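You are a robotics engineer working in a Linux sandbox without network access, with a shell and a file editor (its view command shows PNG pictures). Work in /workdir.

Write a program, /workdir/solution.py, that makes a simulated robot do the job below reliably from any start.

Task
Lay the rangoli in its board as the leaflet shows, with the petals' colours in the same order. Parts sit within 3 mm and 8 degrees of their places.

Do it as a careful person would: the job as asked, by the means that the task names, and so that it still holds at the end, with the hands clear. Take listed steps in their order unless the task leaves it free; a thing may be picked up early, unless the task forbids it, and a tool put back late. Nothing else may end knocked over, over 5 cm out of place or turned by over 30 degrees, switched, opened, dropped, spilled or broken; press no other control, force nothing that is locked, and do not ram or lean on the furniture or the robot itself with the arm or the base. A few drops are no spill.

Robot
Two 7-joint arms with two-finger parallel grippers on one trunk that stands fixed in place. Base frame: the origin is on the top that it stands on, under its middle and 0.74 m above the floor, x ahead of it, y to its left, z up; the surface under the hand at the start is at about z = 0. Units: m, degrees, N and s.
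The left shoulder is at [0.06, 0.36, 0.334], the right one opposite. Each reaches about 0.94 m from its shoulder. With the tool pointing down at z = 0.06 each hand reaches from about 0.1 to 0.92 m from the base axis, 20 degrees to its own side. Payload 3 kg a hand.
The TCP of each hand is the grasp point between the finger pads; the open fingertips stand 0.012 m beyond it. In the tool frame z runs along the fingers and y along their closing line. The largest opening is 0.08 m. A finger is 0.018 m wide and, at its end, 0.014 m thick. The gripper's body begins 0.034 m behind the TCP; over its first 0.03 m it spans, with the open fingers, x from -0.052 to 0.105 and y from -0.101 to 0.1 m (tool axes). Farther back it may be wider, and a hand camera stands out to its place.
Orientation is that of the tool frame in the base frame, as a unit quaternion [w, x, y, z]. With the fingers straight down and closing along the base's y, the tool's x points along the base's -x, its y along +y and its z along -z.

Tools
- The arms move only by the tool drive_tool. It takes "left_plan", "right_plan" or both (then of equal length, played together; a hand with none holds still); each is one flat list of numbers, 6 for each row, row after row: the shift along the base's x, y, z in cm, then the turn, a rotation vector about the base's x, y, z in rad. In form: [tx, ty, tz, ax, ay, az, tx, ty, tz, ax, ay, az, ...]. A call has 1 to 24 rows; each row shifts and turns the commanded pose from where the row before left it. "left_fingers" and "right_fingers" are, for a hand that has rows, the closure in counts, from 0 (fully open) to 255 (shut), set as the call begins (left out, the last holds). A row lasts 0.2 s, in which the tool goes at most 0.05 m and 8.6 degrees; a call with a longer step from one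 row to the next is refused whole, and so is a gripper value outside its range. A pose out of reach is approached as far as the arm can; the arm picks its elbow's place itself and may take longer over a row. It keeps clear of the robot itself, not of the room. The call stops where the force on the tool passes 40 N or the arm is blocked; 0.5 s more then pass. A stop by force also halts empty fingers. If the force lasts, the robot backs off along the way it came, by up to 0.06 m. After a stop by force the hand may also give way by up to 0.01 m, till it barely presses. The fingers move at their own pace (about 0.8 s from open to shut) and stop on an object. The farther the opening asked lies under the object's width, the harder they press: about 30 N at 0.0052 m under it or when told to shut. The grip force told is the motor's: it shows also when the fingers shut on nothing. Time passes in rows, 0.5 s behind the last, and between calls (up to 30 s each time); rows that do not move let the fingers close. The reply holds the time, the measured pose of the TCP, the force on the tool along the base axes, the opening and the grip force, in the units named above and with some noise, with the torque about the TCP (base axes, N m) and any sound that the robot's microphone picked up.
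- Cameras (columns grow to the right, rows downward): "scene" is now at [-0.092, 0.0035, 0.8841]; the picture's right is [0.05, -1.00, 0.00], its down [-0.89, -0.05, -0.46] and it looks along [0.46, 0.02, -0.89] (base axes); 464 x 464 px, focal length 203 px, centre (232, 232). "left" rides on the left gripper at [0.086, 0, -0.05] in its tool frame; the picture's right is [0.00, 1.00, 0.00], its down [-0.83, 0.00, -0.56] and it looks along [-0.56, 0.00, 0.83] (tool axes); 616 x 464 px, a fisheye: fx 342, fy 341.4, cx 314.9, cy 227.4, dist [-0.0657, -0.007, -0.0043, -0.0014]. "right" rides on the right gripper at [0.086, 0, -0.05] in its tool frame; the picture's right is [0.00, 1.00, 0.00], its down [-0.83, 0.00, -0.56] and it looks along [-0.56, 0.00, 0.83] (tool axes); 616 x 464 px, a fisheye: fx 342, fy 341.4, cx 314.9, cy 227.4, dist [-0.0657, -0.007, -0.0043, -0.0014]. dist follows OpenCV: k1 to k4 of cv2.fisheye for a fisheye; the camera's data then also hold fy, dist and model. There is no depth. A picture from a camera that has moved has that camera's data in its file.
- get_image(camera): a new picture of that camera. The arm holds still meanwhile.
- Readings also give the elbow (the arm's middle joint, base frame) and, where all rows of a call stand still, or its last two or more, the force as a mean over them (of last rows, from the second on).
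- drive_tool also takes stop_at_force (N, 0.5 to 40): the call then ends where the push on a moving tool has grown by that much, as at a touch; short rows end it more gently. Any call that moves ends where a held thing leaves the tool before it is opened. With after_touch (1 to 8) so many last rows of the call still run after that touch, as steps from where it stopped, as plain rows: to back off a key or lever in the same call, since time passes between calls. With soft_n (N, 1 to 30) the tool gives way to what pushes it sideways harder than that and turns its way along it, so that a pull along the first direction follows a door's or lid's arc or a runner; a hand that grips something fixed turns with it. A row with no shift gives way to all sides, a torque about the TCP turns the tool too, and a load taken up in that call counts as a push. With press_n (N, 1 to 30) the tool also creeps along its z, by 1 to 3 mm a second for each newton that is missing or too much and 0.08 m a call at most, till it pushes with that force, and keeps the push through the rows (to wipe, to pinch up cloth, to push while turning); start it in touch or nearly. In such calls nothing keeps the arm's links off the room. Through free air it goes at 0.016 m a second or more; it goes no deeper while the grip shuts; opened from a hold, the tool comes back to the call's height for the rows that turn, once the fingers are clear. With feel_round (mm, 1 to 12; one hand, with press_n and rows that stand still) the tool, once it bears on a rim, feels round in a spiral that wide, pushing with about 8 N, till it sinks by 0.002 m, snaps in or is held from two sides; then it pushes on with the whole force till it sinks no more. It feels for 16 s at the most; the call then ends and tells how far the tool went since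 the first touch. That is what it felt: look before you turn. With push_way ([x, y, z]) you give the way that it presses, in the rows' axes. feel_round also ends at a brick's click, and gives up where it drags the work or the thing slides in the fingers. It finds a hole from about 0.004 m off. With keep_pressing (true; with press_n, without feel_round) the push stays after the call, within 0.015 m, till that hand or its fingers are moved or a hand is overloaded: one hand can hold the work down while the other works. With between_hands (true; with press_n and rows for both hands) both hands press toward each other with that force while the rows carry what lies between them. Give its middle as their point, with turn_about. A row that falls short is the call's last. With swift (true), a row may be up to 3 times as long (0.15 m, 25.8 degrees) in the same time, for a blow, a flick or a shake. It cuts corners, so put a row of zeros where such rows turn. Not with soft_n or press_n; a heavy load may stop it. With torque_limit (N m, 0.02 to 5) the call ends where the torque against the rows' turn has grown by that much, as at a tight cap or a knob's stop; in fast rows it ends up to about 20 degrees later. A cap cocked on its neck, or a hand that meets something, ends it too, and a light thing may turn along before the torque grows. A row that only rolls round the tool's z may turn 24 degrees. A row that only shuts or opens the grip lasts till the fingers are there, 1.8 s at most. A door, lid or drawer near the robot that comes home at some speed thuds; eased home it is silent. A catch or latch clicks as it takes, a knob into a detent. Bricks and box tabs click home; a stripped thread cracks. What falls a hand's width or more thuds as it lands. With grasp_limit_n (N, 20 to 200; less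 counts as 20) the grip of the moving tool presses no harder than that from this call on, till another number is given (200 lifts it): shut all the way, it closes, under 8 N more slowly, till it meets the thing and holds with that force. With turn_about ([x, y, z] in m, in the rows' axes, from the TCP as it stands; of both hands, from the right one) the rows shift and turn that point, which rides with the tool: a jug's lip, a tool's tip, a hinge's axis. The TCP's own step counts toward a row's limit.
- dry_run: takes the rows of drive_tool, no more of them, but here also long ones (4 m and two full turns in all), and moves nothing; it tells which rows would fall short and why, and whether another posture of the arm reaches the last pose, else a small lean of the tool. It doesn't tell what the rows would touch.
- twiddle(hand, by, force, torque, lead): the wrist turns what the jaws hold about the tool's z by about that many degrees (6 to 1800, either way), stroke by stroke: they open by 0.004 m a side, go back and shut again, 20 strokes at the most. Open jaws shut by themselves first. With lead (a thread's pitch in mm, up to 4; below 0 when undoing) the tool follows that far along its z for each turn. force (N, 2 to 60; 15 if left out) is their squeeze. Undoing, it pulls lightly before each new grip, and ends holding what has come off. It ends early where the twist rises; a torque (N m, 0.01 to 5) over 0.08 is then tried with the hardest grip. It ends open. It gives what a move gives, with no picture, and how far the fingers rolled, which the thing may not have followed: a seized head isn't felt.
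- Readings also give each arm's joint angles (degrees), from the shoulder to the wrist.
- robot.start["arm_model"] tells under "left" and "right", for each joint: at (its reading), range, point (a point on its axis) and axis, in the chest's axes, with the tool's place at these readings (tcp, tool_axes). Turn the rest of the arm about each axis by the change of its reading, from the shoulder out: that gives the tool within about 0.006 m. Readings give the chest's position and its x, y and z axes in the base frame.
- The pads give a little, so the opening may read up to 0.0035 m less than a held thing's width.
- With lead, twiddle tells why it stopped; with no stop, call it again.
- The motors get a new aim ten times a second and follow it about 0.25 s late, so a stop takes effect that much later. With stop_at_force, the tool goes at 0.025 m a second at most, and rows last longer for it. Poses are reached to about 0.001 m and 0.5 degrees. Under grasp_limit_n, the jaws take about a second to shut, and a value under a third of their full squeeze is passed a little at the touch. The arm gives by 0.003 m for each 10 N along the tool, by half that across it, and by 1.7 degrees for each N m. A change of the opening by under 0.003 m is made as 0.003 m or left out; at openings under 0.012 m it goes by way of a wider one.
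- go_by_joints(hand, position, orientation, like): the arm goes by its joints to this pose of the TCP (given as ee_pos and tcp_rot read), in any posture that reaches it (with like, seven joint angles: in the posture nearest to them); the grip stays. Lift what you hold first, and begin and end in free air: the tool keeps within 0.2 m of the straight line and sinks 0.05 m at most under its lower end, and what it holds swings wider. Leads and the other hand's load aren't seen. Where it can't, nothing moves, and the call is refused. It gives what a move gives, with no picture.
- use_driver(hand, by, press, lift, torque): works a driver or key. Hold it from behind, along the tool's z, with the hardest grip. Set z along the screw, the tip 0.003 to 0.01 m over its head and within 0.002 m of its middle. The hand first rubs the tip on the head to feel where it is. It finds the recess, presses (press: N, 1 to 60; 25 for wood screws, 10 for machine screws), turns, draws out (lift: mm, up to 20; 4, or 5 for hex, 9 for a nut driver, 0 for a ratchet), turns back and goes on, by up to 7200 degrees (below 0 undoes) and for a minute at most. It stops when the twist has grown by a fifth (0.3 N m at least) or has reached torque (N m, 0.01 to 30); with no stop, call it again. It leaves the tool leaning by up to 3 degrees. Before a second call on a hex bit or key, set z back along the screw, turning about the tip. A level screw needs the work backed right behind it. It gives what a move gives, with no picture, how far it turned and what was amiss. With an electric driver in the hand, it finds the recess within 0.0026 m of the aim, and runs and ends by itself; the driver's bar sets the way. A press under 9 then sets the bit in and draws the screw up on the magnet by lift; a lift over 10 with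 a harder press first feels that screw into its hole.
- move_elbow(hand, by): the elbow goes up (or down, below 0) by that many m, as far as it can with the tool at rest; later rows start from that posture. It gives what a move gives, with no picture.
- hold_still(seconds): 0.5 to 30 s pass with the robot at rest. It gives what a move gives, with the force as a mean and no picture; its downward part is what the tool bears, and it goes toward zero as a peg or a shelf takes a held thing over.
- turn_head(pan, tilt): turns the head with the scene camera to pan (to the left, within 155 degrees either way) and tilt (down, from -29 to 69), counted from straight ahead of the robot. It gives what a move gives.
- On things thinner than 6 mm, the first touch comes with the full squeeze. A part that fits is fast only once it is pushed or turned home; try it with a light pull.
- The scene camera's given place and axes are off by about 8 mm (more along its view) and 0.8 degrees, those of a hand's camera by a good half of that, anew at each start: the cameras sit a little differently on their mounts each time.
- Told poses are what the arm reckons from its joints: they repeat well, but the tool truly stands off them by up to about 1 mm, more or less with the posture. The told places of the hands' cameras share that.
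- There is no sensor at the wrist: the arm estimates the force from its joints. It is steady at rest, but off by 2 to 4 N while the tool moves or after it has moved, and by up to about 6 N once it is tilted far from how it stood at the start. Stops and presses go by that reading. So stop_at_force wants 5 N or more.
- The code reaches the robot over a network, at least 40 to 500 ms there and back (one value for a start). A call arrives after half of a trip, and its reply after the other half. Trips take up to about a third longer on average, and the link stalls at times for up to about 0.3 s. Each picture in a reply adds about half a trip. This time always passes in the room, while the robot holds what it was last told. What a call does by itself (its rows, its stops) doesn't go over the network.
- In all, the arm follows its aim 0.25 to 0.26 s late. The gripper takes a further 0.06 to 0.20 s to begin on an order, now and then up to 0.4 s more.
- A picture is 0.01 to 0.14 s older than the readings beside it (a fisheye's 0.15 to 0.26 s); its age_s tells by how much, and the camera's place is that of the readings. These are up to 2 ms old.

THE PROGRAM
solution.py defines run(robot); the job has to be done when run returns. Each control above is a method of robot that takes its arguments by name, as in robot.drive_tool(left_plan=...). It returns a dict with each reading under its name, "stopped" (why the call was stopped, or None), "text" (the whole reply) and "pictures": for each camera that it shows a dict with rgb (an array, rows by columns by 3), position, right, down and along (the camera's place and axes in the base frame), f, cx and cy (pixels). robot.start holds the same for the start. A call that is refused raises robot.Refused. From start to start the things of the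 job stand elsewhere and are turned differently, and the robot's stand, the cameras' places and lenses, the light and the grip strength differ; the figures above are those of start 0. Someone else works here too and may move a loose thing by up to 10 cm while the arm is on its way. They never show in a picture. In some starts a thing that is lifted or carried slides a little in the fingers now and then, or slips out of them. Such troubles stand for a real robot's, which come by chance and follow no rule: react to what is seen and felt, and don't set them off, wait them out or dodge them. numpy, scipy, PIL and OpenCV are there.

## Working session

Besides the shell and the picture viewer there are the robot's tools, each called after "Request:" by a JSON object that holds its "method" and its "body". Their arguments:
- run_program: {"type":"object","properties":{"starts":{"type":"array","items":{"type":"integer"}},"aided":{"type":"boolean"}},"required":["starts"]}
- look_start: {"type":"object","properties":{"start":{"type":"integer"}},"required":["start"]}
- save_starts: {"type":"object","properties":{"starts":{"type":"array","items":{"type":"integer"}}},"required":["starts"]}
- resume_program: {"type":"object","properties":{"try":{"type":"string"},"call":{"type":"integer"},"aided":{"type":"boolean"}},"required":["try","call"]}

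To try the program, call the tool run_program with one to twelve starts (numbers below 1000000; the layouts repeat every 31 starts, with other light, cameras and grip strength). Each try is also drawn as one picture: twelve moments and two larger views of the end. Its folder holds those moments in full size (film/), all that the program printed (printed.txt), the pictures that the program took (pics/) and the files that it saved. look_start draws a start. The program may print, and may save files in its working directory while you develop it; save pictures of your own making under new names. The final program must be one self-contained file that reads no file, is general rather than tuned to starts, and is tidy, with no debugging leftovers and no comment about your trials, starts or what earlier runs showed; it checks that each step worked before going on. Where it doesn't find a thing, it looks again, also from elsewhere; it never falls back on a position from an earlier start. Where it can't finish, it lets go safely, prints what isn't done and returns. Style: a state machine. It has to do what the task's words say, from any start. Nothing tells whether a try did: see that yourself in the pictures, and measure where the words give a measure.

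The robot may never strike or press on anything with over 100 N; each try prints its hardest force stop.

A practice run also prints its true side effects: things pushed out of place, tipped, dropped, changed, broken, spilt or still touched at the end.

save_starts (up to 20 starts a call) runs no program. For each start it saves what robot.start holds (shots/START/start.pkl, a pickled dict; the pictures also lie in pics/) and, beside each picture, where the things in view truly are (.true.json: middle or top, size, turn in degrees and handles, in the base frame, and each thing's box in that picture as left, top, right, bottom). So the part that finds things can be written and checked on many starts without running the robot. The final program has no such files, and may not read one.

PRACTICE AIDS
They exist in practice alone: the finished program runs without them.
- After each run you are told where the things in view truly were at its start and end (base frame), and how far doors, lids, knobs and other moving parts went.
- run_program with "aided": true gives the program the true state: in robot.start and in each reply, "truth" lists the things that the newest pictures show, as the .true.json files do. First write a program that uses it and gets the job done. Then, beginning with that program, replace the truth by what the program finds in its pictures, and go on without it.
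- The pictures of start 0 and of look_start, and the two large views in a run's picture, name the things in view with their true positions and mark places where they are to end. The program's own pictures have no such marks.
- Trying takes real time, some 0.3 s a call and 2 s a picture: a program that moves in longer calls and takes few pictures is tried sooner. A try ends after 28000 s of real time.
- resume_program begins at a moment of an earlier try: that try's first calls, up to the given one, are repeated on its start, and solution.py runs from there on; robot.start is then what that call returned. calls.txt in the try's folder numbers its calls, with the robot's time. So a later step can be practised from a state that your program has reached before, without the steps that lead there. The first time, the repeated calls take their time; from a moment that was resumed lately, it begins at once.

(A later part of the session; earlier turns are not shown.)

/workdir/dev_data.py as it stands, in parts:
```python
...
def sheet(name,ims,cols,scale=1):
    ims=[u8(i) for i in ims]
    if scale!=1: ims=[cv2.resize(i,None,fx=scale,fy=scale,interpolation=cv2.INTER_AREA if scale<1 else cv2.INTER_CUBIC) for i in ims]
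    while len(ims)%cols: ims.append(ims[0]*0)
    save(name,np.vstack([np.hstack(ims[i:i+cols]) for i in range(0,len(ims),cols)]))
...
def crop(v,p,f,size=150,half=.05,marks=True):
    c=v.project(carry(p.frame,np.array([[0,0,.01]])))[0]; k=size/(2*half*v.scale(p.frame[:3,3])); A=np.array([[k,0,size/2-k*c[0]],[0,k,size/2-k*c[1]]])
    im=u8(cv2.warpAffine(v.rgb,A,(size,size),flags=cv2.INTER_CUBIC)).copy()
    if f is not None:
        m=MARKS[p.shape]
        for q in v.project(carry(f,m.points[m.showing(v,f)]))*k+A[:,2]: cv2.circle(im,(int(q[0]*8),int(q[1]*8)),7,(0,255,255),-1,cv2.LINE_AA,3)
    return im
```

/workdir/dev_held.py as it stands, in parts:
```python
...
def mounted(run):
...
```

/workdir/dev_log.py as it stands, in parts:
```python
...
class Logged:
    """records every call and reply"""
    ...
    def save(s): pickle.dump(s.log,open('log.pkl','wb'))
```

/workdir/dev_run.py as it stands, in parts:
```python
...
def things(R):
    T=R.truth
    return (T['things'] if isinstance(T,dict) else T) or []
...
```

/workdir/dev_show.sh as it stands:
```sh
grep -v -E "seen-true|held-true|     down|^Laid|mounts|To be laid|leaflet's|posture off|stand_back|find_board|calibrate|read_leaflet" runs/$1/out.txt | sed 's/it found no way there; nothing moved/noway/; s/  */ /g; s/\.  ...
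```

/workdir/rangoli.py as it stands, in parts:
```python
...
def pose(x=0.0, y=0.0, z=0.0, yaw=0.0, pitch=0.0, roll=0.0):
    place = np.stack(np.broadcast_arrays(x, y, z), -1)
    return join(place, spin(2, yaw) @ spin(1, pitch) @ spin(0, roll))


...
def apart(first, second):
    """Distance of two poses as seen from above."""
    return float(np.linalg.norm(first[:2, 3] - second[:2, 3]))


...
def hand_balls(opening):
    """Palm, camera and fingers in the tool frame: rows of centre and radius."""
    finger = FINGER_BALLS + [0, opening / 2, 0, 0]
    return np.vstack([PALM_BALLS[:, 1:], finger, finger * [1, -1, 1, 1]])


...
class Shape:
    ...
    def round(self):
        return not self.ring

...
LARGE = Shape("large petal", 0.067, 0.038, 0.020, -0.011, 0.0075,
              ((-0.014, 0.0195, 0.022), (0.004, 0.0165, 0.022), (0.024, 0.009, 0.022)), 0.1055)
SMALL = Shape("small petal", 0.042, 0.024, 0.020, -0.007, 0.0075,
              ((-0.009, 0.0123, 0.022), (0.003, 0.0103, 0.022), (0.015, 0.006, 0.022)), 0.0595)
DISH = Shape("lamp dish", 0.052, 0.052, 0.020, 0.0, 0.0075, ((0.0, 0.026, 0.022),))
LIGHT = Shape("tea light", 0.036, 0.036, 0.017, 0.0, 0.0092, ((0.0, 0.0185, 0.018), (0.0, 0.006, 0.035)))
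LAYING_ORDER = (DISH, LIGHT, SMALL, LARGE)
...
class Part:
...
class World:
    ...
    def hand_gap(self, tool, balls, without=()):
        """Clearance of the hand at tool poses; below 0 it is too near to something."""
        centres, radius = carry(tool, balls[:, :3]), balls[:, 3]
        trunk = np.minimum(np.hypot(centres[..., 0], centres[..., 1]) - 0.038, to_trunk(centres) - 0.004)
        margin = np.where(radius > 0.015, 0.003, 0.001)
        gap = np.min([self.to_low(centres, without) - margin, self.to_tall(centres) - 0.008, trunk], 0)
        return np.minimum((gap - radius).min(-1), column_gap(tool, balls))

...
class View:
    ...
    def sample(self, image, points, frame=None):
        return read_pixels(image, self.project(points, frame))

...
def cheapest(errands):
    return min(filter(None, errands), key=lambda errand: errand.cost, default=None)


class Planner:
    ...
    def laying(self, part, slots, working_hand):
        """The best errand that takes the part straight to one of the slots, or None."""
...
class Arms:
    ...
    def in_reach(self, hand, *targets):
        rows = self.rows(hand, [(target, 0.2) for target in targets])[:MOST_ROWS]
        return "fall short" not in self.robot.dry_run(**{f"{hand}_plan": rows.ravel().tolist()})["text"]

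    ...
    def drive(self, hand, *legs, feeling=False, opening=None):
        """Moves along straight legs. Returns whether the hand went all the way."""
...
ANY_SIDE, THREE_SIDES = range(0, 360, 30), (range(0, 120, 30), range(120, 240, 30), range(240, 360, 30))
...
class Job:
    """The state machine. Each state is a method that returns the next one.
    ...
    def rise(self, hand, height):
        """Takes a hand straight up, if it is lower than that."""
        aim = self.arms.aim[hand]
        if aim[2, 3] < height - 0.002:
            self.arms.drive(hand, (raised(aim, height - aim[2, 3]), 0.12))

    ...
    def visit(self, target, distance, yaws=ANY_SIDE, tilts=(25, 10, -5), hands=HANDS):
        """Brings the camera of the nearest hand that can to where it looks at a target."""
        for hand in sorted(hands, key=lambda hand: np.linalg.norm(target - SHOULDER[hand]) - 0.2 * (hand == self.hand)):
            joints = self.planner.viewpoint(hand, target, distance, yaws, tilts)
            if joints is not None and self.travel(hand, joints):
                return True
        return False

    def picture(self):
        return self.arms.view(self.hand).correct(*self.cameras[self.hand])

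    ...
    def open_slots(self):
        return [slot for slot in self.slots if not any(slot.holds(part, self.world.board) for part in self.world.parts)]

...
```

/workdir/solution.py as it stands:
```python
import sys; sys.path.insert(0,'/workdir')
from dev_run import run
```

Request:
{"method": "run_program", "body": {"starts": [14,15,19,20,21,22,24,26,27,29,30,28], "aided": true}}

```text
start 14: the program ran to its end; ended at 567 s after 322 calls; force stops 0; side effects: none; picture: runs/017_start14/film.png
truly, at the start (base frame, m): rangoli board middle [0.265, 0.039, 0.012], turned -99.0 degrees; small yellow petal middle [0.266, -0.244, 0.01], turned 12.0 degrees; small green petal middle [0.429, -0.397, 0.01], turned -171.0 degrees; small yellow petal middle [0.108, -0.198, 0.01], turned -49.0 degrees; small green petal middle [0.266, -0.439, 0.01], turned 129.0 degrees; small yellow petal middle [0.189, -0.271, 0.01], turned -158.0 degrees; large pink petal middle [0.279, 0.392, 0.01], turned 91.0 degrees; large orange petal middle [0.273, 0.281, 0.01], turned -79.0 degrees; large blue petal middle [0.387, 0.376, 0.01], turned 179.0 degrees; large pink petal middle [0.423, 0.307, 0.01], turned 32.0 degrees; large orange petal middle [0.497, 0.417, 0.01], turned 117.0 degrees; large blue petal middle [0.387, 0.494, 0.01], turned -153.0 degrees; lamp dish middle [0.486, -0.201, 0.01], turned 174.0 degrees; tea light middle [0.341, -0.2, 0.017], turned -52.0 degrees; leaflet middle [0.607, 0.081, 0.133], turned -92.0 degrees; enamel mug middle [0.68, 0.57, 0.04], turned -78.0 degrees
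truly, at the end (base frame, m): rangoli board middle [0.265, 0.039, 0.012], turned -99.0 degrees; small yellow petal middle [0.321, 0.06, 0.027], turned 21.0 degrees; small green petal middle [0.21, 0.018, 0.027], turned -159.0 degrees; small yellow petal middle [0.22, 0.076, 0.027], turned 141.0 degrees; small green petal middle [0.275, 0.098, 0.027], turned 81.0 degrees; small yellow petal middle [0.255, -0.019, 0.027], turned -100.0 degrees; small green petal middle [0.312, 0.001, 0.027], turned -40.0 degrees; large pink petal middle [0.303, -0.061, 0.027], turned -70.0 degrees; large orange petal middle [0.37, 0.021, 0.027], turned -9.0 degrees; large blue petal middle [0.333, 0.12, 0.027], turned 51.0 degrees; large pink petal middle [0.228, 0.137, 0.027], turned 111.0 degrees; large orange petal middle [0.161, 0.056, 0.027], turned 170.0 degrees; large blue petal middle [0.199, -0.043, 0.027], turned -130.0 degrees; lamp dish middle [0.265, 0.039, 0.027], turned 174.0 degrees; tea light middle [0.265, 0.039, 0.048], turned -38.0 degrees; blue mould cover middle [0.285, -0.97, 0.011], turned -90.0 degrees
The rangoli is laid
clock 566.8 calls 323 setbacks 2 584s

start 15: the program ran to its end; ended at 589 s after 348 calls; force stops 0; side effects: none; picture: runs/017_start15/film.png
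truly, at the start (base frame, m): rangoli board middle [0.387, 0.002, 0.012], turned 88.0 degrees; small yellow petal middle [0.377, -0.227, 0.01], turned 21.0 degrees; small green petal middle [0.284, -0.282, 0.01], turned 121.0 degrees; small yellow petal middle [0.464, -0.345, 0.01], turned 47.0 degrees; small green petal middle [0.439, -0.236, 0.01], turned -122.0 degrees; small yellow petal middle [0.207, -0.422, 0.01], turned 164.0 degrees; small green petal middle [0.184, -0.139, 0.01], turned -162.0 degrees; large pink petal middle [0.102, 0.191, 0.01], turned -84.0 degrees; large orange petal middle [0.407, 0.238, 0.01], turned -145.0 degrees; large blue petal middle [0.389, 0.364, 0.01], turned 146.0 degrees; large pink petal middle [0.248, 0.218, 0.01], turned -120.0 degrees; large orange petal middle [0.534, 0.279, 0.01], turned 67.0 degrees; large blue petal middle [0.355, 0.493, 0.01], turned 100.0 degrees; lamp dish middle [0.367, -0.352, 0.01], turned -179.0 degrees; tea light middle [0.187, -0.234, 0.017], turned 157.0 degrees; leaflet middle [0.672, -0.035, 0.133], turned -89.0 degrees
truly, at the end (base frame, m): rangoli board middle [0.387, 0.002, 0.012], turned 88.0 degrees; small yellow petal middle [0.44, 0.029, 0.027], turned 28.0 degrees; small green petal middle [0.39, 0.06, 0.027], turned 88.0 degrees; small yellow petal middle [0.338, 0.034, 0.027], turned 148.0 degrees; small green petal middle [0.437, -0.031, 0.027], turned -33.0 degrees; small yellow petal middle [0.385, -0.058, 0.027], turned -93.0 degrees; small green petal middle [0.335, -0.026, 0.027], turned -152.0 degrees; large pink petal middle [0.436, -0.092, 0.027], turned -63.0 degrees; large orange petal middle [0.492, -0.003, 0.027], turned -3.0 degrees; large blue petal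 middle [0.443, 0.09, 0.027], turned 57.0 degrees; large pink petal middle [0.338, 0.095, 0.027], turned 118.0 degrees; large orange petal middle [0.281, 0.006, 0.027], turned 178.0 degrees; large blue petal middle [0.33, -0.087, 0.027], turned -122.0 degrees; lamp dish middle [0.387, 0.002, 0.027], turned -166.0 degrees; tea light middle [0.386, 0.002, 0.048], turned -150.0 degrees; blue mould cover middle [0.285, -1.02, 0.011], turned -90.0 degrees
The rangoli is laid
clock 589.1 calls 349 setbacks 8 633s

start 19: the program ran to its end; ended at 495 s after 295 calls; force stops 0; side effects: none; picture: runs/017_start19/film.png
truly, at the start (base frame, m): rangoli board middle [0.38, -0.011, 0.012], turned -87.0 degrees; small yellow petal middle [0.319, -0.209, 0.01], turned -111.0 degrees; small green petal middle [0.251, -0.45, 0.01], turned -92.0 degrees; small yellow petal middle [0.301, -0.272, 0.01], turned -57.0 degrees; small green petal middle [0.48, -0.337, 0.01], turned 94.0 degrees; small yellow petal middle [0.31, -0.338, 0.01], turned 141.0 degrees; small green petal middle [0.348, -0.431, 0.01], turned -116.0 degrees; large pink petal middle [0.34, 0.332, 0.01], turned 58.0 degrees; large orange petal middle [0.151, -0.06, 0.01], turned -116.0 degrees; large blue petal middle [0.398, 0.207, 0.01], turned 117.0 degrees; large pink petal middle [0.249, 0.235, 0.01], turned 71.0 degrees; large orange petal middle [0.568, 0.279, 0.01], turned 77.0 degrees; large blue petal middle [0.108, 0.126, 0.01], turned 97.0 degrees; lamp dish middle [0.425, -0.31, 0.01], turned 89.0 degrees; tea light middle [0.44, -0.445, 0.017], turned 100.0 degrees; leaflet middle [0.672, -0.012, 0.133], turned -93.0 degrees
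truly, at the end (base frame, m): rangoli board middle [0.38, -0.011, 0.012], turned -87.0 degrees; small yellow petal middle [0.382, -0.071, 0.027], turned -88.0 degrees; small green petal middle [0.378, 0.048, 0.027], turned 93.0 degrees; small yellow petal middle [0.431, 0.022, 0.027], turned 33.0 degrees; small green petal middle [0.329, -0.043, 0.027], turned -148.0 degrees; small yellow petal middle [0.327, 0.016, 0.027], turned 153.0 degrees; small green petal middle [0.433, -0.039, 0.027], turned -27.0 degrees; large pink petal middle [0.436, -0.1, 0.027], turned -58.0 degrees; large orange petal middle [0.274, -0.015, 0.027], turned -177.0 degrees; large blue petal middle [0.429, 0.082, 0.027], turned 63.0 degrees; large pink petal middle [0.324, 0.078, 0.027], turned 123.0 degrees; large orange petal middle [0.486, -0.007, 0.027], turned 3.0 degrees; large blue petal middle [0.332, -0.105, 0.027], turned -117.0 degrees; lamp dish middle [0.38, -0.011, 0.027], turned 101.0 degrees; tea light middle [0.38, -0.011, 0.048], turned 159.0 degrees; blue mould cover middle [0.285, -1.02, 0.011], turned -90.0 degrees
The rangoli is laid
clock 495.3 calls 296 setbacks 1 522s

start 20: the program ran to its end; ended at 596 s after 312 calls; force stops 0; side effects: none; picture: runs/017_start20/film.png
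truly, at the start (base frame, m): rangoli board middle [0.365, -0.05, 0.012], turned -90.0 degrees; small yellow petal middle [0.481, -0.32, 0.01], turned -130.0 degrees; small green petal middle [0.089, -0.191, 0.01], turned -88.0 degrees; small yellow petal middle [0.434, -0.446, 0.01], turned 51.0 degrees; small green petal middle [0.33, -0.284, 0.01], turned 27.0 degrees; small yellow petal middle [0.182, -0.242, 0.01], turned -139.0 degrees; small green petal middle [0.154, -0.165, 0.01], turned -168.0 degrees; large pink petal middle [0.159, 0.245, 0.01], turned -70.0 degrees; large orange petal middle [0.254, 0.174, 0.01], turned 101.0 degrees; large blue petal middle [0.505, 0.407, 0.01], turned 87.0 degrees; large pink petal middle [0.562, 0.271, 0.01], turned 22.0 degrees; large orange petal middle [0.34, 0.201, 0.01], turned 83.0 degrees; large blue petal middle [0.37, 0.352, 0.01], turned 58.0 degrees; lamp dish middle [0.377, -0.372, 0.01], turned 14.0 degrees; tea light middle [0.545, -0.325, 0.017], turned -170.0 degrees; leaflet middle [0.657, -0.039, 0.133], turned -90.0 degrees
truly, at the end (base frame, m): rangoli board middle [0.366, -0.049, 0.012], turned -90.0 degrees; small yellow petal middle [0.366, -0.109, 0.027], turned -90.0 degrees; small green petal middle [0.366, 0.01, 0.027], turned 90.0 degrees; small yellow petal middle [0.417, -0.019, 0.027], turned 30.0 degrees; small green petal middle [0.418, -0.079, 0.027], turned -29.0 degrees; small yellow petal middle [0.314, -0.02, 0.027], turned 150.0 degrees; small green petal middle [0.314, -0.079, 0.027], turned -150.0 degrees; large pink petal middle [0.313, 0.042, 0.027], turned 121.0 degrees; large orange petal middle [0.26, -0.049, 0.027], turned -180.0 degrees; large blue petal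 middle [0.418, 0.042, 0.027], turned 60.0 degrees; large pink petal middle [0.419, -0.141, 0.027], turned -60.0 degrees; large orange petal middle [0.471, -0.05, 0.027], turned 0.0 degrees; large blue petal middle [0.313, -0.141, 0.027], turned -120.0 degrees; lamp dish middle [0.366, -0.049, 0.027], turned 32.0 degrees; tea light middle [0.366, -0.048, 0.048], turned -126.0 degrees; blue mould cover middle [0.285, -1.07, 0.011], turned -90.0 degrees
The rangoli is laid
clock 596.1 calls 313 setbacks 2 585s

start 21: the program ran to its end; ended at 642 s after 357 calls; force stops 0; side effects: none; picture: runs/017_start21/film.png
truly, at the start (base frame, m): rangoli board middle [0.365, -0.097, 0.012], turned 89.0 degrees; small yellow petal middle [0.288, -0.314, 0.01], turned -173.0 degrees; small yellow petal middle [0.409, -0.341, 0.01], turned 177.0 degrees; small green petal middle [0.295, -0.534, 0.01], turned -43.0 degrees; small green petal middle [0.37, -0.425, 0.01], turned -103.0 degrees; large pink petal middle [0.34, 0.157, 0.01], turned 65.0 degrees; large orange petal middle [0.131, 0.023, 0.01], turned -157.0 degrees; large blue petal middle [0.265, 0.388, 0.01], turned -172.0 degrees; large pink petal middle [0.473, 0.119, 0.01], turned -144.0 degrees; large orange petal middle [0.552, 0.22, 0.01], turned 102.0 degrees; large blue petal middle [0.31, 0.302, 0.01], turned 129.0 degrees; lamp dish middle [0.203, -0.316, 0.01], turned 96.0 degrees; tea light middle [0.221, -0.533, 0.017], turned -16.0 degrees; leaflet middle [0.636, -0.077, 0.133], turned -90.0 degrees; enamel mug middle [0.68, 0.42, 0.04], turned -78.0 degrees
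truly, at the end (base frame, m): rangoli board middle [0.365, -0.097, 0.012], turned 89.0 degrees; small yellow petal middle [0.363, -0.156, 0.027], turned -92.0 degrees; small green petal middle [0.312, -0.125, 0.027], turned -151.0 degrees; small yellow petal middle [0.314, -0.067, 0.027], turned 149.0 degrees; small green petal middle [0.416, -0.128, 0.027], turned -31.0 degrees; small yellow petal middle [0.417, -0.069, 0.027], turned 31.0 degrees; small green petal middle [0.366, -0.038, 0.027], turned 88.0 degrees; large pink petal middle [0.315, -0.005, 0.027], turned 119.0 degrees; large orange petal middle [0.47, -0.101, 0.027], turned -1.0 degrees; large blue petal middle [0.31, -0.186, 0.027], turned -122.0 degrees; large pink petal middle [0.416, -0.191, 0.027], turned -61.0 degrees; large orange petal middle [0.259, -0.095, 0.027], turned 179.0 degrees; large blue petal middle [0.42, -0.008, 0.027], turned 59.0 degrees; lamp dish middle [0.365, -0.097, 0.027], turned -4.0 degrees; tea light middle [0.365, -0.098, 0.048], turned -58.0 degrees
The rangoli is laid
clock 642.0 calls 358 setbacks 2 639s

start 22: the program ran to its end; ended at 556 s after 335 calls; force stops 0; side effects: none; picture: runs/017_start22/film.png
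truly, at the start (base frame, m): rangoli board middle [0.385, 0.194, 0.012], turned -82.0 degrees; small yellow petal middle [0.146, -0.163, 0.01], turned 74.0 degrees; small green petal middle [0.157, 0.122, 0.01], turned 162.0 degrees; small yellow petal middle [0.293, -0.247, 0.01], turned -110.0 degrees; small green petal middle [0.498, -0.221, 0.01], turned 123.0 degrees; small yellow petal middle [0.348, -0.036, 0.01], turned -85.0 degrees; small green petal middle [0.193, -0.052, 0.01], turned 105.0 degrees; large pink petal middle [0.37, 0.457, 0.01], turned 22.0 degrees; large orange petal middle [0.463, 0.639, 0.01], turned -86.0 degrees; large blue petal middle [0.368, 0.582, 0.01], turned 121.0 degrees; large pink petal middle [0.269, 0.442, 0.01], turned -9.0 degrees; large blue petal middle [0.525, 0.492, 0.01], turned -176.0 degrees; lamp dish middle [0.498, -0.091, 0.01], turned -176.0 degrees; tea light middle [0.422, -0.12, 0.017], turned -160.0 degrees; leaflet middle [0.677, 0.176, 0.133], turned -88.0 degrees; enamel mug middle [0.68, 0.67, 0.04], turned -78.0 degrees
truly, at the end (base frame, m): rangoli board middle [0.385, 0.194, 0.012], turned -82.0 degrees; small yellow petal middle [0.433, 0.231, 0.027], turned 38.0 degrees; small green petal middle [0.339, 0.158, 0.027], turned -141.0 degrees; small yellow petal middle [0.331, 0.216, 0.027], turned 158.0 degrees; small green petal middle [0.377, 0.253, 0.027], turned 98.0 degrees; small yellow petal middle [0.394, 0.136, 0.027], turned -82.0 degrees; small green petal middle [0.441, 0.172, 0.027], turned -22.0 degrees; large pink petal middle [0.45, 0.111, 0.027], turned -52.0 degrees; large orange petal middle [0.489, 0.209, 0.027], turned 8.0 degrees; large blue petal middle [0.425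, 0.293, 0.027], turned 68.0 degrees; large pink petal middle [0.321, 0.277, 0.027], turned 128.0 degrees; large orange petal middle [0.281, 0.18, 0.027], turned -172.0 degrees; large blue petal middle [0.346, 0.097, 0.027], turned -112.0 degrees; lamp dish middle [0.386, 0.194, 0.027], turned -144.0 degrees; tea light middle [0.385, 0.195, 0.048], turned -128.0 degrees; blue mould cover middle [0.285, -0.87, 0.011], turned -90.0 degrees
The rangoli is laid
clock 556.3 calls 336 setbacks 4 596s

start 24: the program ran to its end; ended at 584 s after 422 calls; force stops 0; side effects: none; picture: runs/017_start24/film.png
truly, at the start (base frame, m): rangoli board middle [0.366, -0.029, 0.012], turned -86.0 degrees; small yellow petal middle [0.303, -0.39, 0.01], turned 171.0 degrees; small green petal middle [0.295, -0.274, 0.01], turned -66.0 degrees; small yellow petal middle [0.457, -0.39, 0.01], turned -20.0 degrees; small yellow petal middle [0.292, -0.452, 0.01], turned -51.0 degrees; small green petal middle [0.392, -0.34, 0.01], turned 116.0 degrees; large pink petal middle [0.436, 0.317, 0.01], turned 100.0 degrees; large orange petal middle [0.392, 0.182, 0.01], turned -151.0 degrees; large blue petal middle [0.225, 0.404, 0.01], turned -145.0 degrees; large pink petal middle [0.274, 0.203, 0.01], turned 0.0 degrees; large orange petal middle [0.065, 0.105, 0.01], turned -144.0 degrees; large blue petal middle [0.255, 0.283, 0.01], turned 70.0 degrees; lamp dish middle [0.195, -0.318, 0.01], turned -109.0 degrees; tea light middle [0.441, -0.51, 0.017], turned 69.0 degrees; leaflet middle [0.653, -0.134, 0.133], turned -88.0 degrees; enamel mug middle [0.68, 0.47, 0.04], turned -78.0 degrees
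truly, at the end (base frame, m): rangoli board middle [0.366, -0.029, 0.012], turned -86.0 degrees; small yellow petal middle [0.37, -0.09, 0.027], turned -85.0 degrees; small green petal middle [0.42, -0.056, 0.027], turned -26.0 degrees; small yellow petal middle [0.415, 0.004, 0.027], turned 34.0 degrees; small green petal middle [0.362, 0.031, 0.027], turned 93.0 degrees; small yellow petal middle [0.313, -0.004, 0.027], turned 154.0 degrees; small green petal middle [0.317, -0.063, 0.027], turned -146.0 degrees; large pink petal middle [0.308, 0.058, 0.027], turned 124.0 degrees; large orange petal middle [0.471, -0.022, 0.027], turned 3.0 degrees; large blue petal middle [0.319, -0.124, 0.027], turned -116.0 degrees; large pink petal middle [0.425, -0.117, 0.027], turned -56.0 degrees; large orange petal middle [0.26, -0.037, 0.027], turned -176.0 degrees; large blue petal middle [0.413, 0.065, 0.027], turned 64.0 degrees; lamp dish middle [0.366, -0.029, 0.027], turned -155.0 degrees; tea light middle [0.366, -0.028, 0.048], turned 162.0 degrees; blue mould cover middle [0.285, -1.07, 0.011], turned -90.0 degrees
The rangoli is laid
clock 583.5 calls 423 setbacks 3 631s

start 26: the program ran to its end; ended at 655 s after 327 calls; force stops 0; side effects: none; picture: runs/017_start26/film.png
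truly, at the start (base frame, m): rangoli board middle [0.375, -0.134, 0.012], turned -91.0 degrees; small yellow petal middle [0.43, -0.449, 0.01], turned -157.0 degrees; small green petal middle [0.318, -0.424, 0.01], turned 155.0 degrees; small yellow petal middle [0.506, -0.38, 0.01], turned 166.0 degrees; small yellow petal middle [0.611, -0.377, 0.01], turned -40.0 degrees; small green petal middle [0.312, -0.51, 0.01], turned 58.0 degrees; large pink petal middle [0.26, 0.382, 0.01], turned -158.0 degrees; large orange petal middle [0.418, 0.183, 0.01], turned 120.0 degrees; large blue petal middle [0.332, 0.092, 0.01], turned -10.0 degrees; large pink petal middle [0.165, 0.142, 0.01], turned 46.0 degrees; large orange petal middle [0.416, 0.289, 0.01], turned 20.0 degrees; large blue petal middle [0.267, 0.211, 0.01], turned 102.0 degrees; lamp dish middle [0.389, -0.371, 0.01], turned 81.0 degrees; tea light middle [0.478, -0.529, 0.017], turned -129.0 degrees; leaflet middle [0.652, -0.075, 0.133], turned -88.0 degrees; notebook middle [0.66, -0.69, 0.007], turned -107.0 degrees
truly, at the end (base frame, m): rangoli board middle [0.375, -0.134, 0.012], turned -91.0 degrees; small yellow petal middle [0.325, -0.103, 0.027], turned 149.0 degrees; small green petal middle [0.377, -0.075, 0.027], turned 89.0 degrees; small yellow petal middle [0.428, -0.106, 0.027], turned 28.0 degrees; small green petal middle [0.323, -0.163, 0.027], turned -151.0 degrees; small yellow petal middle [0.374, -0.195, 0.027], turned -91.0 degrees; small green petal middle [0.427, -0.164, 0.027], turned -31.0 degrees; large pink petal middle [0.426, -0.227, 0.027], turned -61.0 degrees; large orange petal middle [0.481, -0.137, 0.027], turned -1.0 degrees; large blue petal middle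 [0.321, -0.224, 0.027], turned -121.0 degrees; large pink petal middle [0.325, -0.043, 0.027], turned 119.0 degrees; large orange petal middle [0.27, -0.132, 0.027], turned 179.0 degrees; large blue petal middle [0.43, -0.044, 0.027], turned 60.0 degrees; lamp dish middle [0.375, -0.134, 0.027], turned 95.0 degrees; tea light middle [0.376, -0.134, 0.048], turned -71.0 degrees
The rangoli is laid
clock 655.1 calls 328 setbacks 3 643s

start 27: the program ran to its end; ended at 573 s after 278 calls; force stops 0; side effects: none; picture: runs/017_start27/film.png
truly, at the start (base frame, m): rangoli board middle [0.401, -0.108, 0.012], turned 0.0 degrees; small yellow petal middle [0.391, -0.331, 0.01], turned -88.0 degrees; small green petal middle [0.35, -0.528, 0.01], turned -104.0 degrees; small yellow petal middle [0.509, -0.433, 0.01], turned 51.0 degrees; small green petal middle [0.333, -0.43, 0.01], turned 174.0 degrees; small yellow petal middle [0.432, -0.53, 0.01], turned -65.0 degrees; small green petal middle [0.334, -0.31, 0.01], turned -23.0 degrees; large pink petal middle [0.331, 0.148, 0.01], turned -75.0 degrees; large orange petal middle [0.125, -0.12, 0.01], turned -72.0 degrees; large blue petal middle [0.175, 0.28, 0.01], turned 101.0 degrees; large pink petal middle [0.092, 0.1, 0.01], turned -144.0 degrees; large orange petal middle [0.49, 0.182, 0.01], turned 167.0 degrees; large blue petal middle [0.567, 0.097, 0.01], turned 2.0 degrees; lamp dish middle [0.487, -0.33, 0.01], turned 142.0 degrees; leaflet middle [0.672, -0.155, 0.133], turned -91.0 degrees; enamel mug middle [0.68, 0.37, 0.04], turned -78.0 degrees
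truly, at the end (base frame, m): rangoli board middle [0.401, -0.108, 0.012], turned 0.0 degrees; small yellow petal middle [0.391, -0.331, 0.01], turned -88.0 degrees; small green petal middle [0.35, -0.528, 0.01], turned -104.0 degrees; small yellow petal middle [0.574, -0.474, 0.01], turned 56.0 degrees; small green petal middle [0.333, -0.43, 0.01], turned 174.0 degrees; small yellow petal middle [0.432, -0.53, 0.01], turned -65.0 degrees; small green petal middle [0.334, -0.31, 0.01], turned -23.0 degrees; large pink petal middle [0.331, 0.148, 0.01], turned -75.0 degrees; large orange petal middle [0.125, -0.12, 0.01], turned -72.0 degrees; large blue petal middle [0.175, 0.28, 0.01], turned 101.0 degrees; large pink petal middle [0.092, 0.1, 0.01], turned -144.0 degrees; large orange petal middle [0.49, 0.182, 0.01], turned 167.0 degrees; large blue petal middle [0.567, 0.097, 0.01], turned 2.0 degrees; lamp dish middle [0.402, -0.108, 0.027], turned -180.0 degrees; tea light middle [0.555, -0.454, 0.024], turned -40.0 degrees
Not laid: white tea light in the middle, green small petal at 0 degrees, yellow small petal at 60 degrees, green small petal at 120 degrees, yellow small petal at 180 degrees, green small petal at -120 degrees, yellow small petal at -60 degrees, orange large petal at 30 degrees, blue large petal at 90 degrees, pink large petal at 150 degrees, orange large petal at -150 degrees, blue large petal at -90 degrees, pink large petal at -30 degrees
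clock 573.1 calls 279 setbacks 1 595s

start 29: the program ran to its end; ended at 617 s after 319 calls; force stops 0; side effects: none; picture: runs/017_start29/film.png
truly, at the start (base frame, m): rangoli board middle [0.324, -0.1, 0.012], turned 9.0 degrees; small yellow petal middle [0.411, -0.324, 0.01], turned 35.0 degrees; small green petal middle [0.261, -0.325, 0.01], turned 175.0 degrees; small yellow petal middle [0.56, -0.32, 0.01], turned 42.0 degrees; small green petal middle [0.331, -0.478, 0.01], turned 17.0 degrees; small yellow petal middle [0.103, -0.216, 0.01], turned 65.0 degrees; small green petal middle [0.393, -0.578, 0.01], turned -162.0 degrees; large pink petal middle [0.348, 0.317, 0.01], turned -114.0 degrees; large orange petal middle [0.223, 0.131, 0.01], turned -40.0 degrees; large blue petal middle [0.223, 0.331, 0.01], turned 157.0 degrees; large pink petal middle [0.368, 0.194, 0.01], turned -91.0 degrees; large orange petal middle [0.484, 0.141, 0.01], turned -22.0 degrees; large blue petal middle [0.525, 0.272, 0.01], turned -21.0 degrees; lamp dish middle [0.543, -0.393, 0.01], turned 178.0 degrees; tea light middle [0.477, -0.404, 0.017], turned -99.0 degrees; leaflet middle [0.679, -0.06, 0.133], turned -92.0 degrees
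truly, at the end (base frame, m): rangoli board middle [0.324, -0.1, 0.012], turned 9.0 degrees; small yellow petal middle [0.303, -0.155, 0.027], turned -111.0 degrees; small green petal middle [0.266, -0.109, 0.027], turned -171.0 degrees; small yellow petal middle [0.383, -0.091, 0.027], turned 9.0 degrees; small green petal middle [0.346, -0.045, 0.027], turned 70.0 degrees; small yellow petal middle [0.287, -0.054, 0.027], turned 128.0 degrees; small green petal middle [0.361, -0.147, 0.027], turned -51.0 degrees; large pink petal middle [0.308, 0.003, 0.027], turned 99.0 degrees; large orange petal middle [0.422, -0.138, 0.027], turned -21.0 degrees; large blue petal middle [0.242, -0.166, 0.027], turned -141.0 degrees; large pink petal middle [0.34, -0.204, 0.027], turned -81.0 degrees; large orange petal middle [0.226, -0.062, 0.027], turned 159.0 degrees; large blue petal middle [0.407, -0.033, 0.027], turned 39.0 degrees; lamp dish middle [0.324, -0.101, 0.027], turned -128.0 degrees; tea light middle [0.324, -0.1, 0.048], turned -45.0 degrees
The rangoli is laid
clock 617.3 calls 320 setbacks 5 625s

start 30: the program ran to its end; ended at 605 s after 387 calls; force stops 0; side effects: none; picture: runs/017_start30/film.png
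truly, at the start (base frame, m): rangoli board middle [0.389, -0.153, 0.012], turned -88.0 degrees; small yellow petal middle [0.494, -0.616, 0.01], turned -124.0 degrees; small green petal middle [0.529, -0.357, 0.01], turned -99.0 degrees; small yellow petal middle [0.31, -0.521, 0.01], turned 60.0 degrees; small green petal middle [0.218, -0.501, 0.01], turned 97.0 degrees; small yellow petal middle [0.484, -0.549, 0.01], turned 173.0 degrees; small green petal middle [0.453, -0.439, 0.01], turned 5.0 degrees; large pink petal middle [0.523, 0.096, 0.01], turned 172.0 degrees; large orange petal middle [0.398, 0.238, 0.01], turned -142.0 degrees; large blue petal middle [0.128, 0.182, 0.01], turned 102.0 degrees; large pink petal middle [0.366, 0.073, 0.01], turned -41.0 degrees; large orange petal middle [0.194, 0.274, 0.01], turned -100.0 degrees; large blue petal middle [0.151, 0.03, 0.01], turned 19.0 degrees; lamp dish middle [0.573, -0.431, 0.01], turned 60.0 degrees; tea light middle [0.162, -0.231, 0.017], turned 26.0 degrees; leaflet middle [0.673, -0.151, 0.133], turned -90.0 degrees
truly, at the end (base frame, m): rangoli board middle [0.389, -0.153, 0.012], turned -88.0 degrees; small yellow petal middle [0.439, -0.121, 0.027], turned 32.0 degrees; small green petal middle [0.386, -0.095, 0.027], turned 93.0 degrees; small yellow petal middle [0.391, -0.213, 0.027], turned -88.0 degrees; small green petal middle [0.34, -0.185, 0.027], turned -149.0 degrees; small yellow petal middle [0.337, -0.126, 0.027], turned 152.0 degrees; small green petal middle [0.441, -0.181, 0.027], turned -27.0 degrees; large pink petal middle [0.331, -0.064, 0.027], turned 123.0 degrees; large orange petal middle [0.494, -0.148, 0.027], turned 3.0 degrees; large blue petal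 middle [0.437, -0.06, 0.027], turned 63.0 degrees; large pink petal middle [0.446, -0.242, 0.027], turned -58.0 degrees; large orange petal middle [0.284, -0.157, 0.027], turned -177.0 degrees; large blue petal middle [0.34, -0.248, 0.027], turned -117.0 degrees; lamp dish middle [0.388, -0.153, 0.027], turned 97.0 degrees; tea light middle [0.389, -0.153, 0.048], turned 48.0 degrees
The rangoli is laid
clock 605.3 calls 388 setbacks 7 653s

start 28: the program ran to its end; ended at 651 s after 379 calls; force stops 0; side effects: none; picture: runs/017_start28/film.png
truly, at the start (base frame, m): rangoli board middle [0.345, -0.088, 0.012], turned -102.0 degrees; small yellow petal middle [0.29, -0.457, 0.01], turned -80.0 degrees; small green petal middle [0.094, -0.214, 0.01], turned 110.0 degrees; small yellow petal middle [0.407, -0.451, 0.01], turned 132.0 degrees; small green petal middle [0.363, -0.324, 0.01], turned -117.0 degrees; small yellow petal middle [0.218, -0.313, 0.01], turned 145.0 degrees; small green petal middle [0.414, -0.345, 0.01], turned 84.0 degrees; large pink petal middle [0.603, 0.208, 0.01], turned -5.0 degrees; large orange petal middle [0.307, 0.248, 0.01], turned 29.0 degrees; large blue petal middle [0.459, 0.15, 0.01], turned 171.0 degrees; large pink petal middle [0.437, 0.381, 0.01], turned -35.0 degrees; large orange petal middle [0.347, 0.459, 0.01], turned 166.0 degrees; large blue petal middle [0.077, 0.117, 0.01], turned 5.0 degrees; lamp dish middle [0.186, -0.469, 0.01], turned 115.0 degrees; tea light middle [0.485, -0.413, 0.017], turned -158.0 degrees; leaflet middle [0.653, -0.051, 0.133], turned -94.0 degrees
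truly, at the end (base frame, m): rangoli board middle [0.345, -0.088, 0.012], turned -102.0 degrees; small yellow petal middle [0.402, -0.069, 0.027], turned 19.0 degrees; small green petal middle [0.288, -0.107, 0.027], turned -162.0 degrees; small yellow petal middle [0.301, -0.049, 0.027], turned 138.0 degrees; small green petal middle [0.389, -0.127, 0.027], turned -42.0 degrees; small yellow petal middle [0.332, -0.146, 0.027], turned -101.0 degrees; small green petal middle [0.357, -0.03, 0.027], turned 78.0 degrees; large pink petal middle [0.311, 0.012, 0.027], turned 108.0 degrees; large orange petal middle [0.448, -0.109, 0.027], turned -12.0 degrees; large blue petal middle [0.415, -0.009, 0.027], turned 49.0 degrees; large pink petal middle [0.378, -0.188, 0.027], turned -72.0 degrees; large orange petal middle [0.241, -0.067, 0.027], turned 169.0 degrees; large blue petal middle [0.275, -0.166, 0.027], turned -131.0 degrees; lamp dish middle [0.345, -0.087, 0.027], turned -111.0 degrees; tea light middle [0.345, -0.086, 0.048], turned -130.0 degrees; blue mould cover middle [0.285, -1.07, 0.011], turned -90.0 degrees
The rangoli is laid
clock 650.6 calls 380 setbacks 4 675s
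```

```bash
cd /workdir; sh dev_show.sh 017_start27 | cut -c1-200; cat > dev_t.py <<'E'
from dev_held import *
w,V=mounted('017_start27'); ims=[]; last=None
for v in V:
    for t in v.truth:
        if 'light' in t['name'] and v.hand:
            d=np.linalg.norm(v.place-t['centre'])
            if (t['centre'],t['tilt'])!=last: print(v.i,v.tag,t['centre'],t['tilt'],t['foot_top_z']); last=(t['centre'],t['tilt'])
            if d<.36 and v.sample(v.clear,np.array([t['centre']]))[0]: ims.append(crop(v,Part(LIGHT,'white',pose(*t['centre'][:2])),None,240,.07)); print('  view',v.i,v.tag,round(d,2))
sheet('t.png',ims[:15],5)
E
OMP_NUM_THREADS=1 python dev_t.py
```

```text
[25] 44s survey
 mug [0.676 0.384 0.081] bare 258 parts 14
[53] 133s red lamp dish [ 0.487 -0.331] right -> red lamp dish in the middle tilt 0 [ 4 13 -0 150 0 16 -48.]
 STOPPED drive_tool stopped in row 11 (right hand): the force on the tool changed by as much as
[95] 225s white tea light [ 0.203 -0.467] right -> [ 0.555 -0.462] tilt 15 [-33 16 17 159 149 -23 2.]
 REFUSED go_by_joints right [ 0.555 -0.462 0.1 ] [-10 16 -1 145 1 4 0.] noway
 REFUSED go_by_joints right [ 0.457 -0.551 0.081] [-20 16 7 151 62 -7 1.] noway
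 STOPPED drive_tool stopped in row 6 (right hand): the force on the tool changed by as much as 
The white tea light has been set aside for a better grip
[116] 257s search
[124] 278s survey
The board has been moved
 mug [0.675 0.383 0.081] bare 314 parts 13
[156] 354s survey
The board has been moved
 mug [0.678 0.384 0.081] bare 319 parts 13
[190] 429s survey
The board has been moved
 mug [0.678 0.384 0.081] bare 328 parts 13
[224] 501s search
[234] 520s survey
 mug [0.678 0.384 0.081] bare 331 parts 13
[276] 591s survey
GIVING UP a part is missing or out of reach
 mug [0.678 0.384 0.081] bare 331 parts 13
[276] 591s finish
Not laid: white tea light in the middle, green small petal at 0 degrees, yellow small petal at 60 degrees, green small petal at 120 degrees, yellow small petal at 180 degrees, green small pe
clock 573.1 calls 279 setbacks 1 595s
10 calibrate [0.202, -0.466, 0.017] 0 [0.0, 0.033]
  view 29 survey 0.35
  view 98 approach 0.13
116 check [0.555, -0.454, 0.024] 44 [-0.003, 0.05]
  view 116 check 0.15
  view 118 search 0.24
  view 120 search 0.29
  view 122 search 0.2
  view 124 search 0.29
  view 135 survey 0.31
  view 175 survey 0.28
  view 194 survey 0.26
  view 206 survey 0.26
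  view 228 search 0.25
  view 230 search 0.3
  view 232 search 0.2
  view 234 search 0.3
  view 238 survey 0.3
  view 247 survey 0.23
```

View /workdir/pics/t.png

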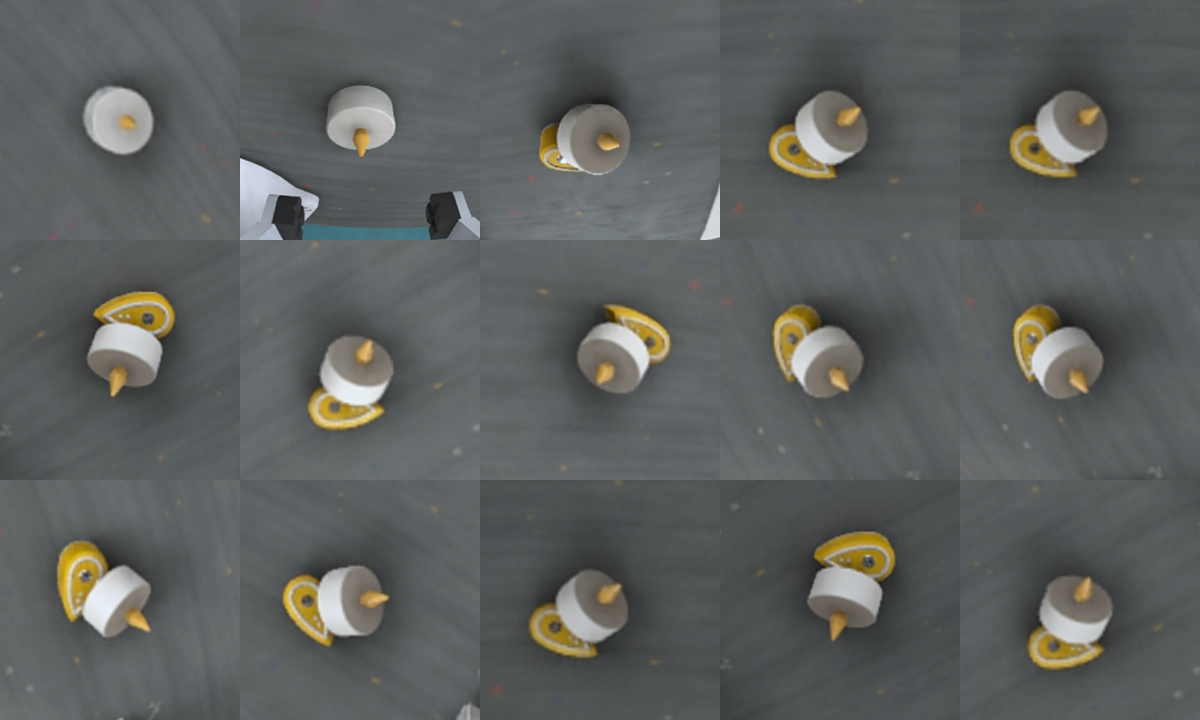

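```bash
cd /workdir; cat > dev_drops.py <<'E'
"""experiment: lets parts fall over the board while moving, and photographs how they come to rest"""
from dev_run import *
def experiment(job,R,seed):
    rng=np.random.default_rng(seed); state=job.stand_back
    while state!=job.choose: R.tag=state.__name__; state=state()
    w=job.world; todo=list(w.parts); A=job.arms
    for shape in LAYING_ORDER:
        for _ in range(7):
            c=[p for p in w.parts if p.shape is shape and apart(p.frame,w.board)>.19]
            due=[s for s in job.open_slots() if s.shape is shape]
            if not c or not due: break
            e=job.errand=cheapest(job.planner.laying(p,due,job.hand) for p in c)
            if e is None: break
            state=job.approach
            while state not in(job.choose,job.align,job.dropped,job.divert): R.tag=state.__name__; state=state()
            if state==job.align and rng.random()>{DISH:.35,LIGHT:.6,SMALL:.45,LARGE:.8}[shape]:
                while state not in(job.choose,job.divert,job.dropped): R.tag=state.__name__; state=state()
            if not job.holding: continue
            R.tag='drop'; h=job.hand; top=A.aim[h]
            for _ in range(20):
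                a=rng.uniform(0,6.28); r=.17*rng.random()**.5; end=top.copy(); end[:3,3]=*(w.board[:2,3]+r*np.array([np.cos(a),np.sin(a)])),rng.uniform(.085,.11)
                if apart(end,top)<.13 and A.in_reach(h,end) and w.hand_gap(end,hand_balls(.08))>.005: break
            else: end=top
            d=(end-top)[:3,3]; d[2]=0; d=d/max(np.linalg.norm(d),1e-6); v=rng.uniform(.05,.2)
            A.drive(h,(pose(*(-d*v*.35))@end,.15)); A.drive(h,(pose(*(d*v*.25))@end,v),opening=.08); job.holding=False
            job.rise(h,.13); job.slots.remove(e.slot) if e.slot in job.slots else 0
            R.tag='dropview'; n=len(R.log); job.visit(end[:3,3]*[1,1,0],.25); job.picture()
            c=[t for t in things(R) if t['name'].split()[-1]==str(e.part).split()[-1] and all(k in t['name'] for k in(str(e.part).split()[:2] if not shape.round else []))]
            t=min(c,key=lambda t:np.linalg.norm(t['centre'][:2]-end[:2,3])) if c else None
            print('DROP',n,e.part,'at r=%.3f v=%.2f'%(apart(end,w.board),v),t and (t['centre'],t['tilt'],t['foot_top_z'],'moved %.3f'%np.linalg.norm(t['centre'][:2]-end[:2,3])))
            if t and t['tilt']>3 or rng.random()<.3:
                for yaws in THREE_SIDES:
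                    if job.visit(np.array(t['centre']) if t else end[:3,3]*[1,1,0],.2,yaws): job.picture()
def run(robot):
    R=Logged(robot)
    with open('out.txt','w',buffering=1) as f, contextlib.redirect_stdout(f):
        try: experiment(Job(R),R,int(abs(robot.start['left_ee_pos'][0])*1e4))
        except BaseException: traceback.print_exc(file=f)
        finally: R.save()
E
cp solution.py /tmp/stub_run.py; printf "import sys; sys.path.insert(0,'/workdir')\nfrom dev_drops import run\n" > solution.py; python -c "import dev_drops"
```

```text
(no output)
```

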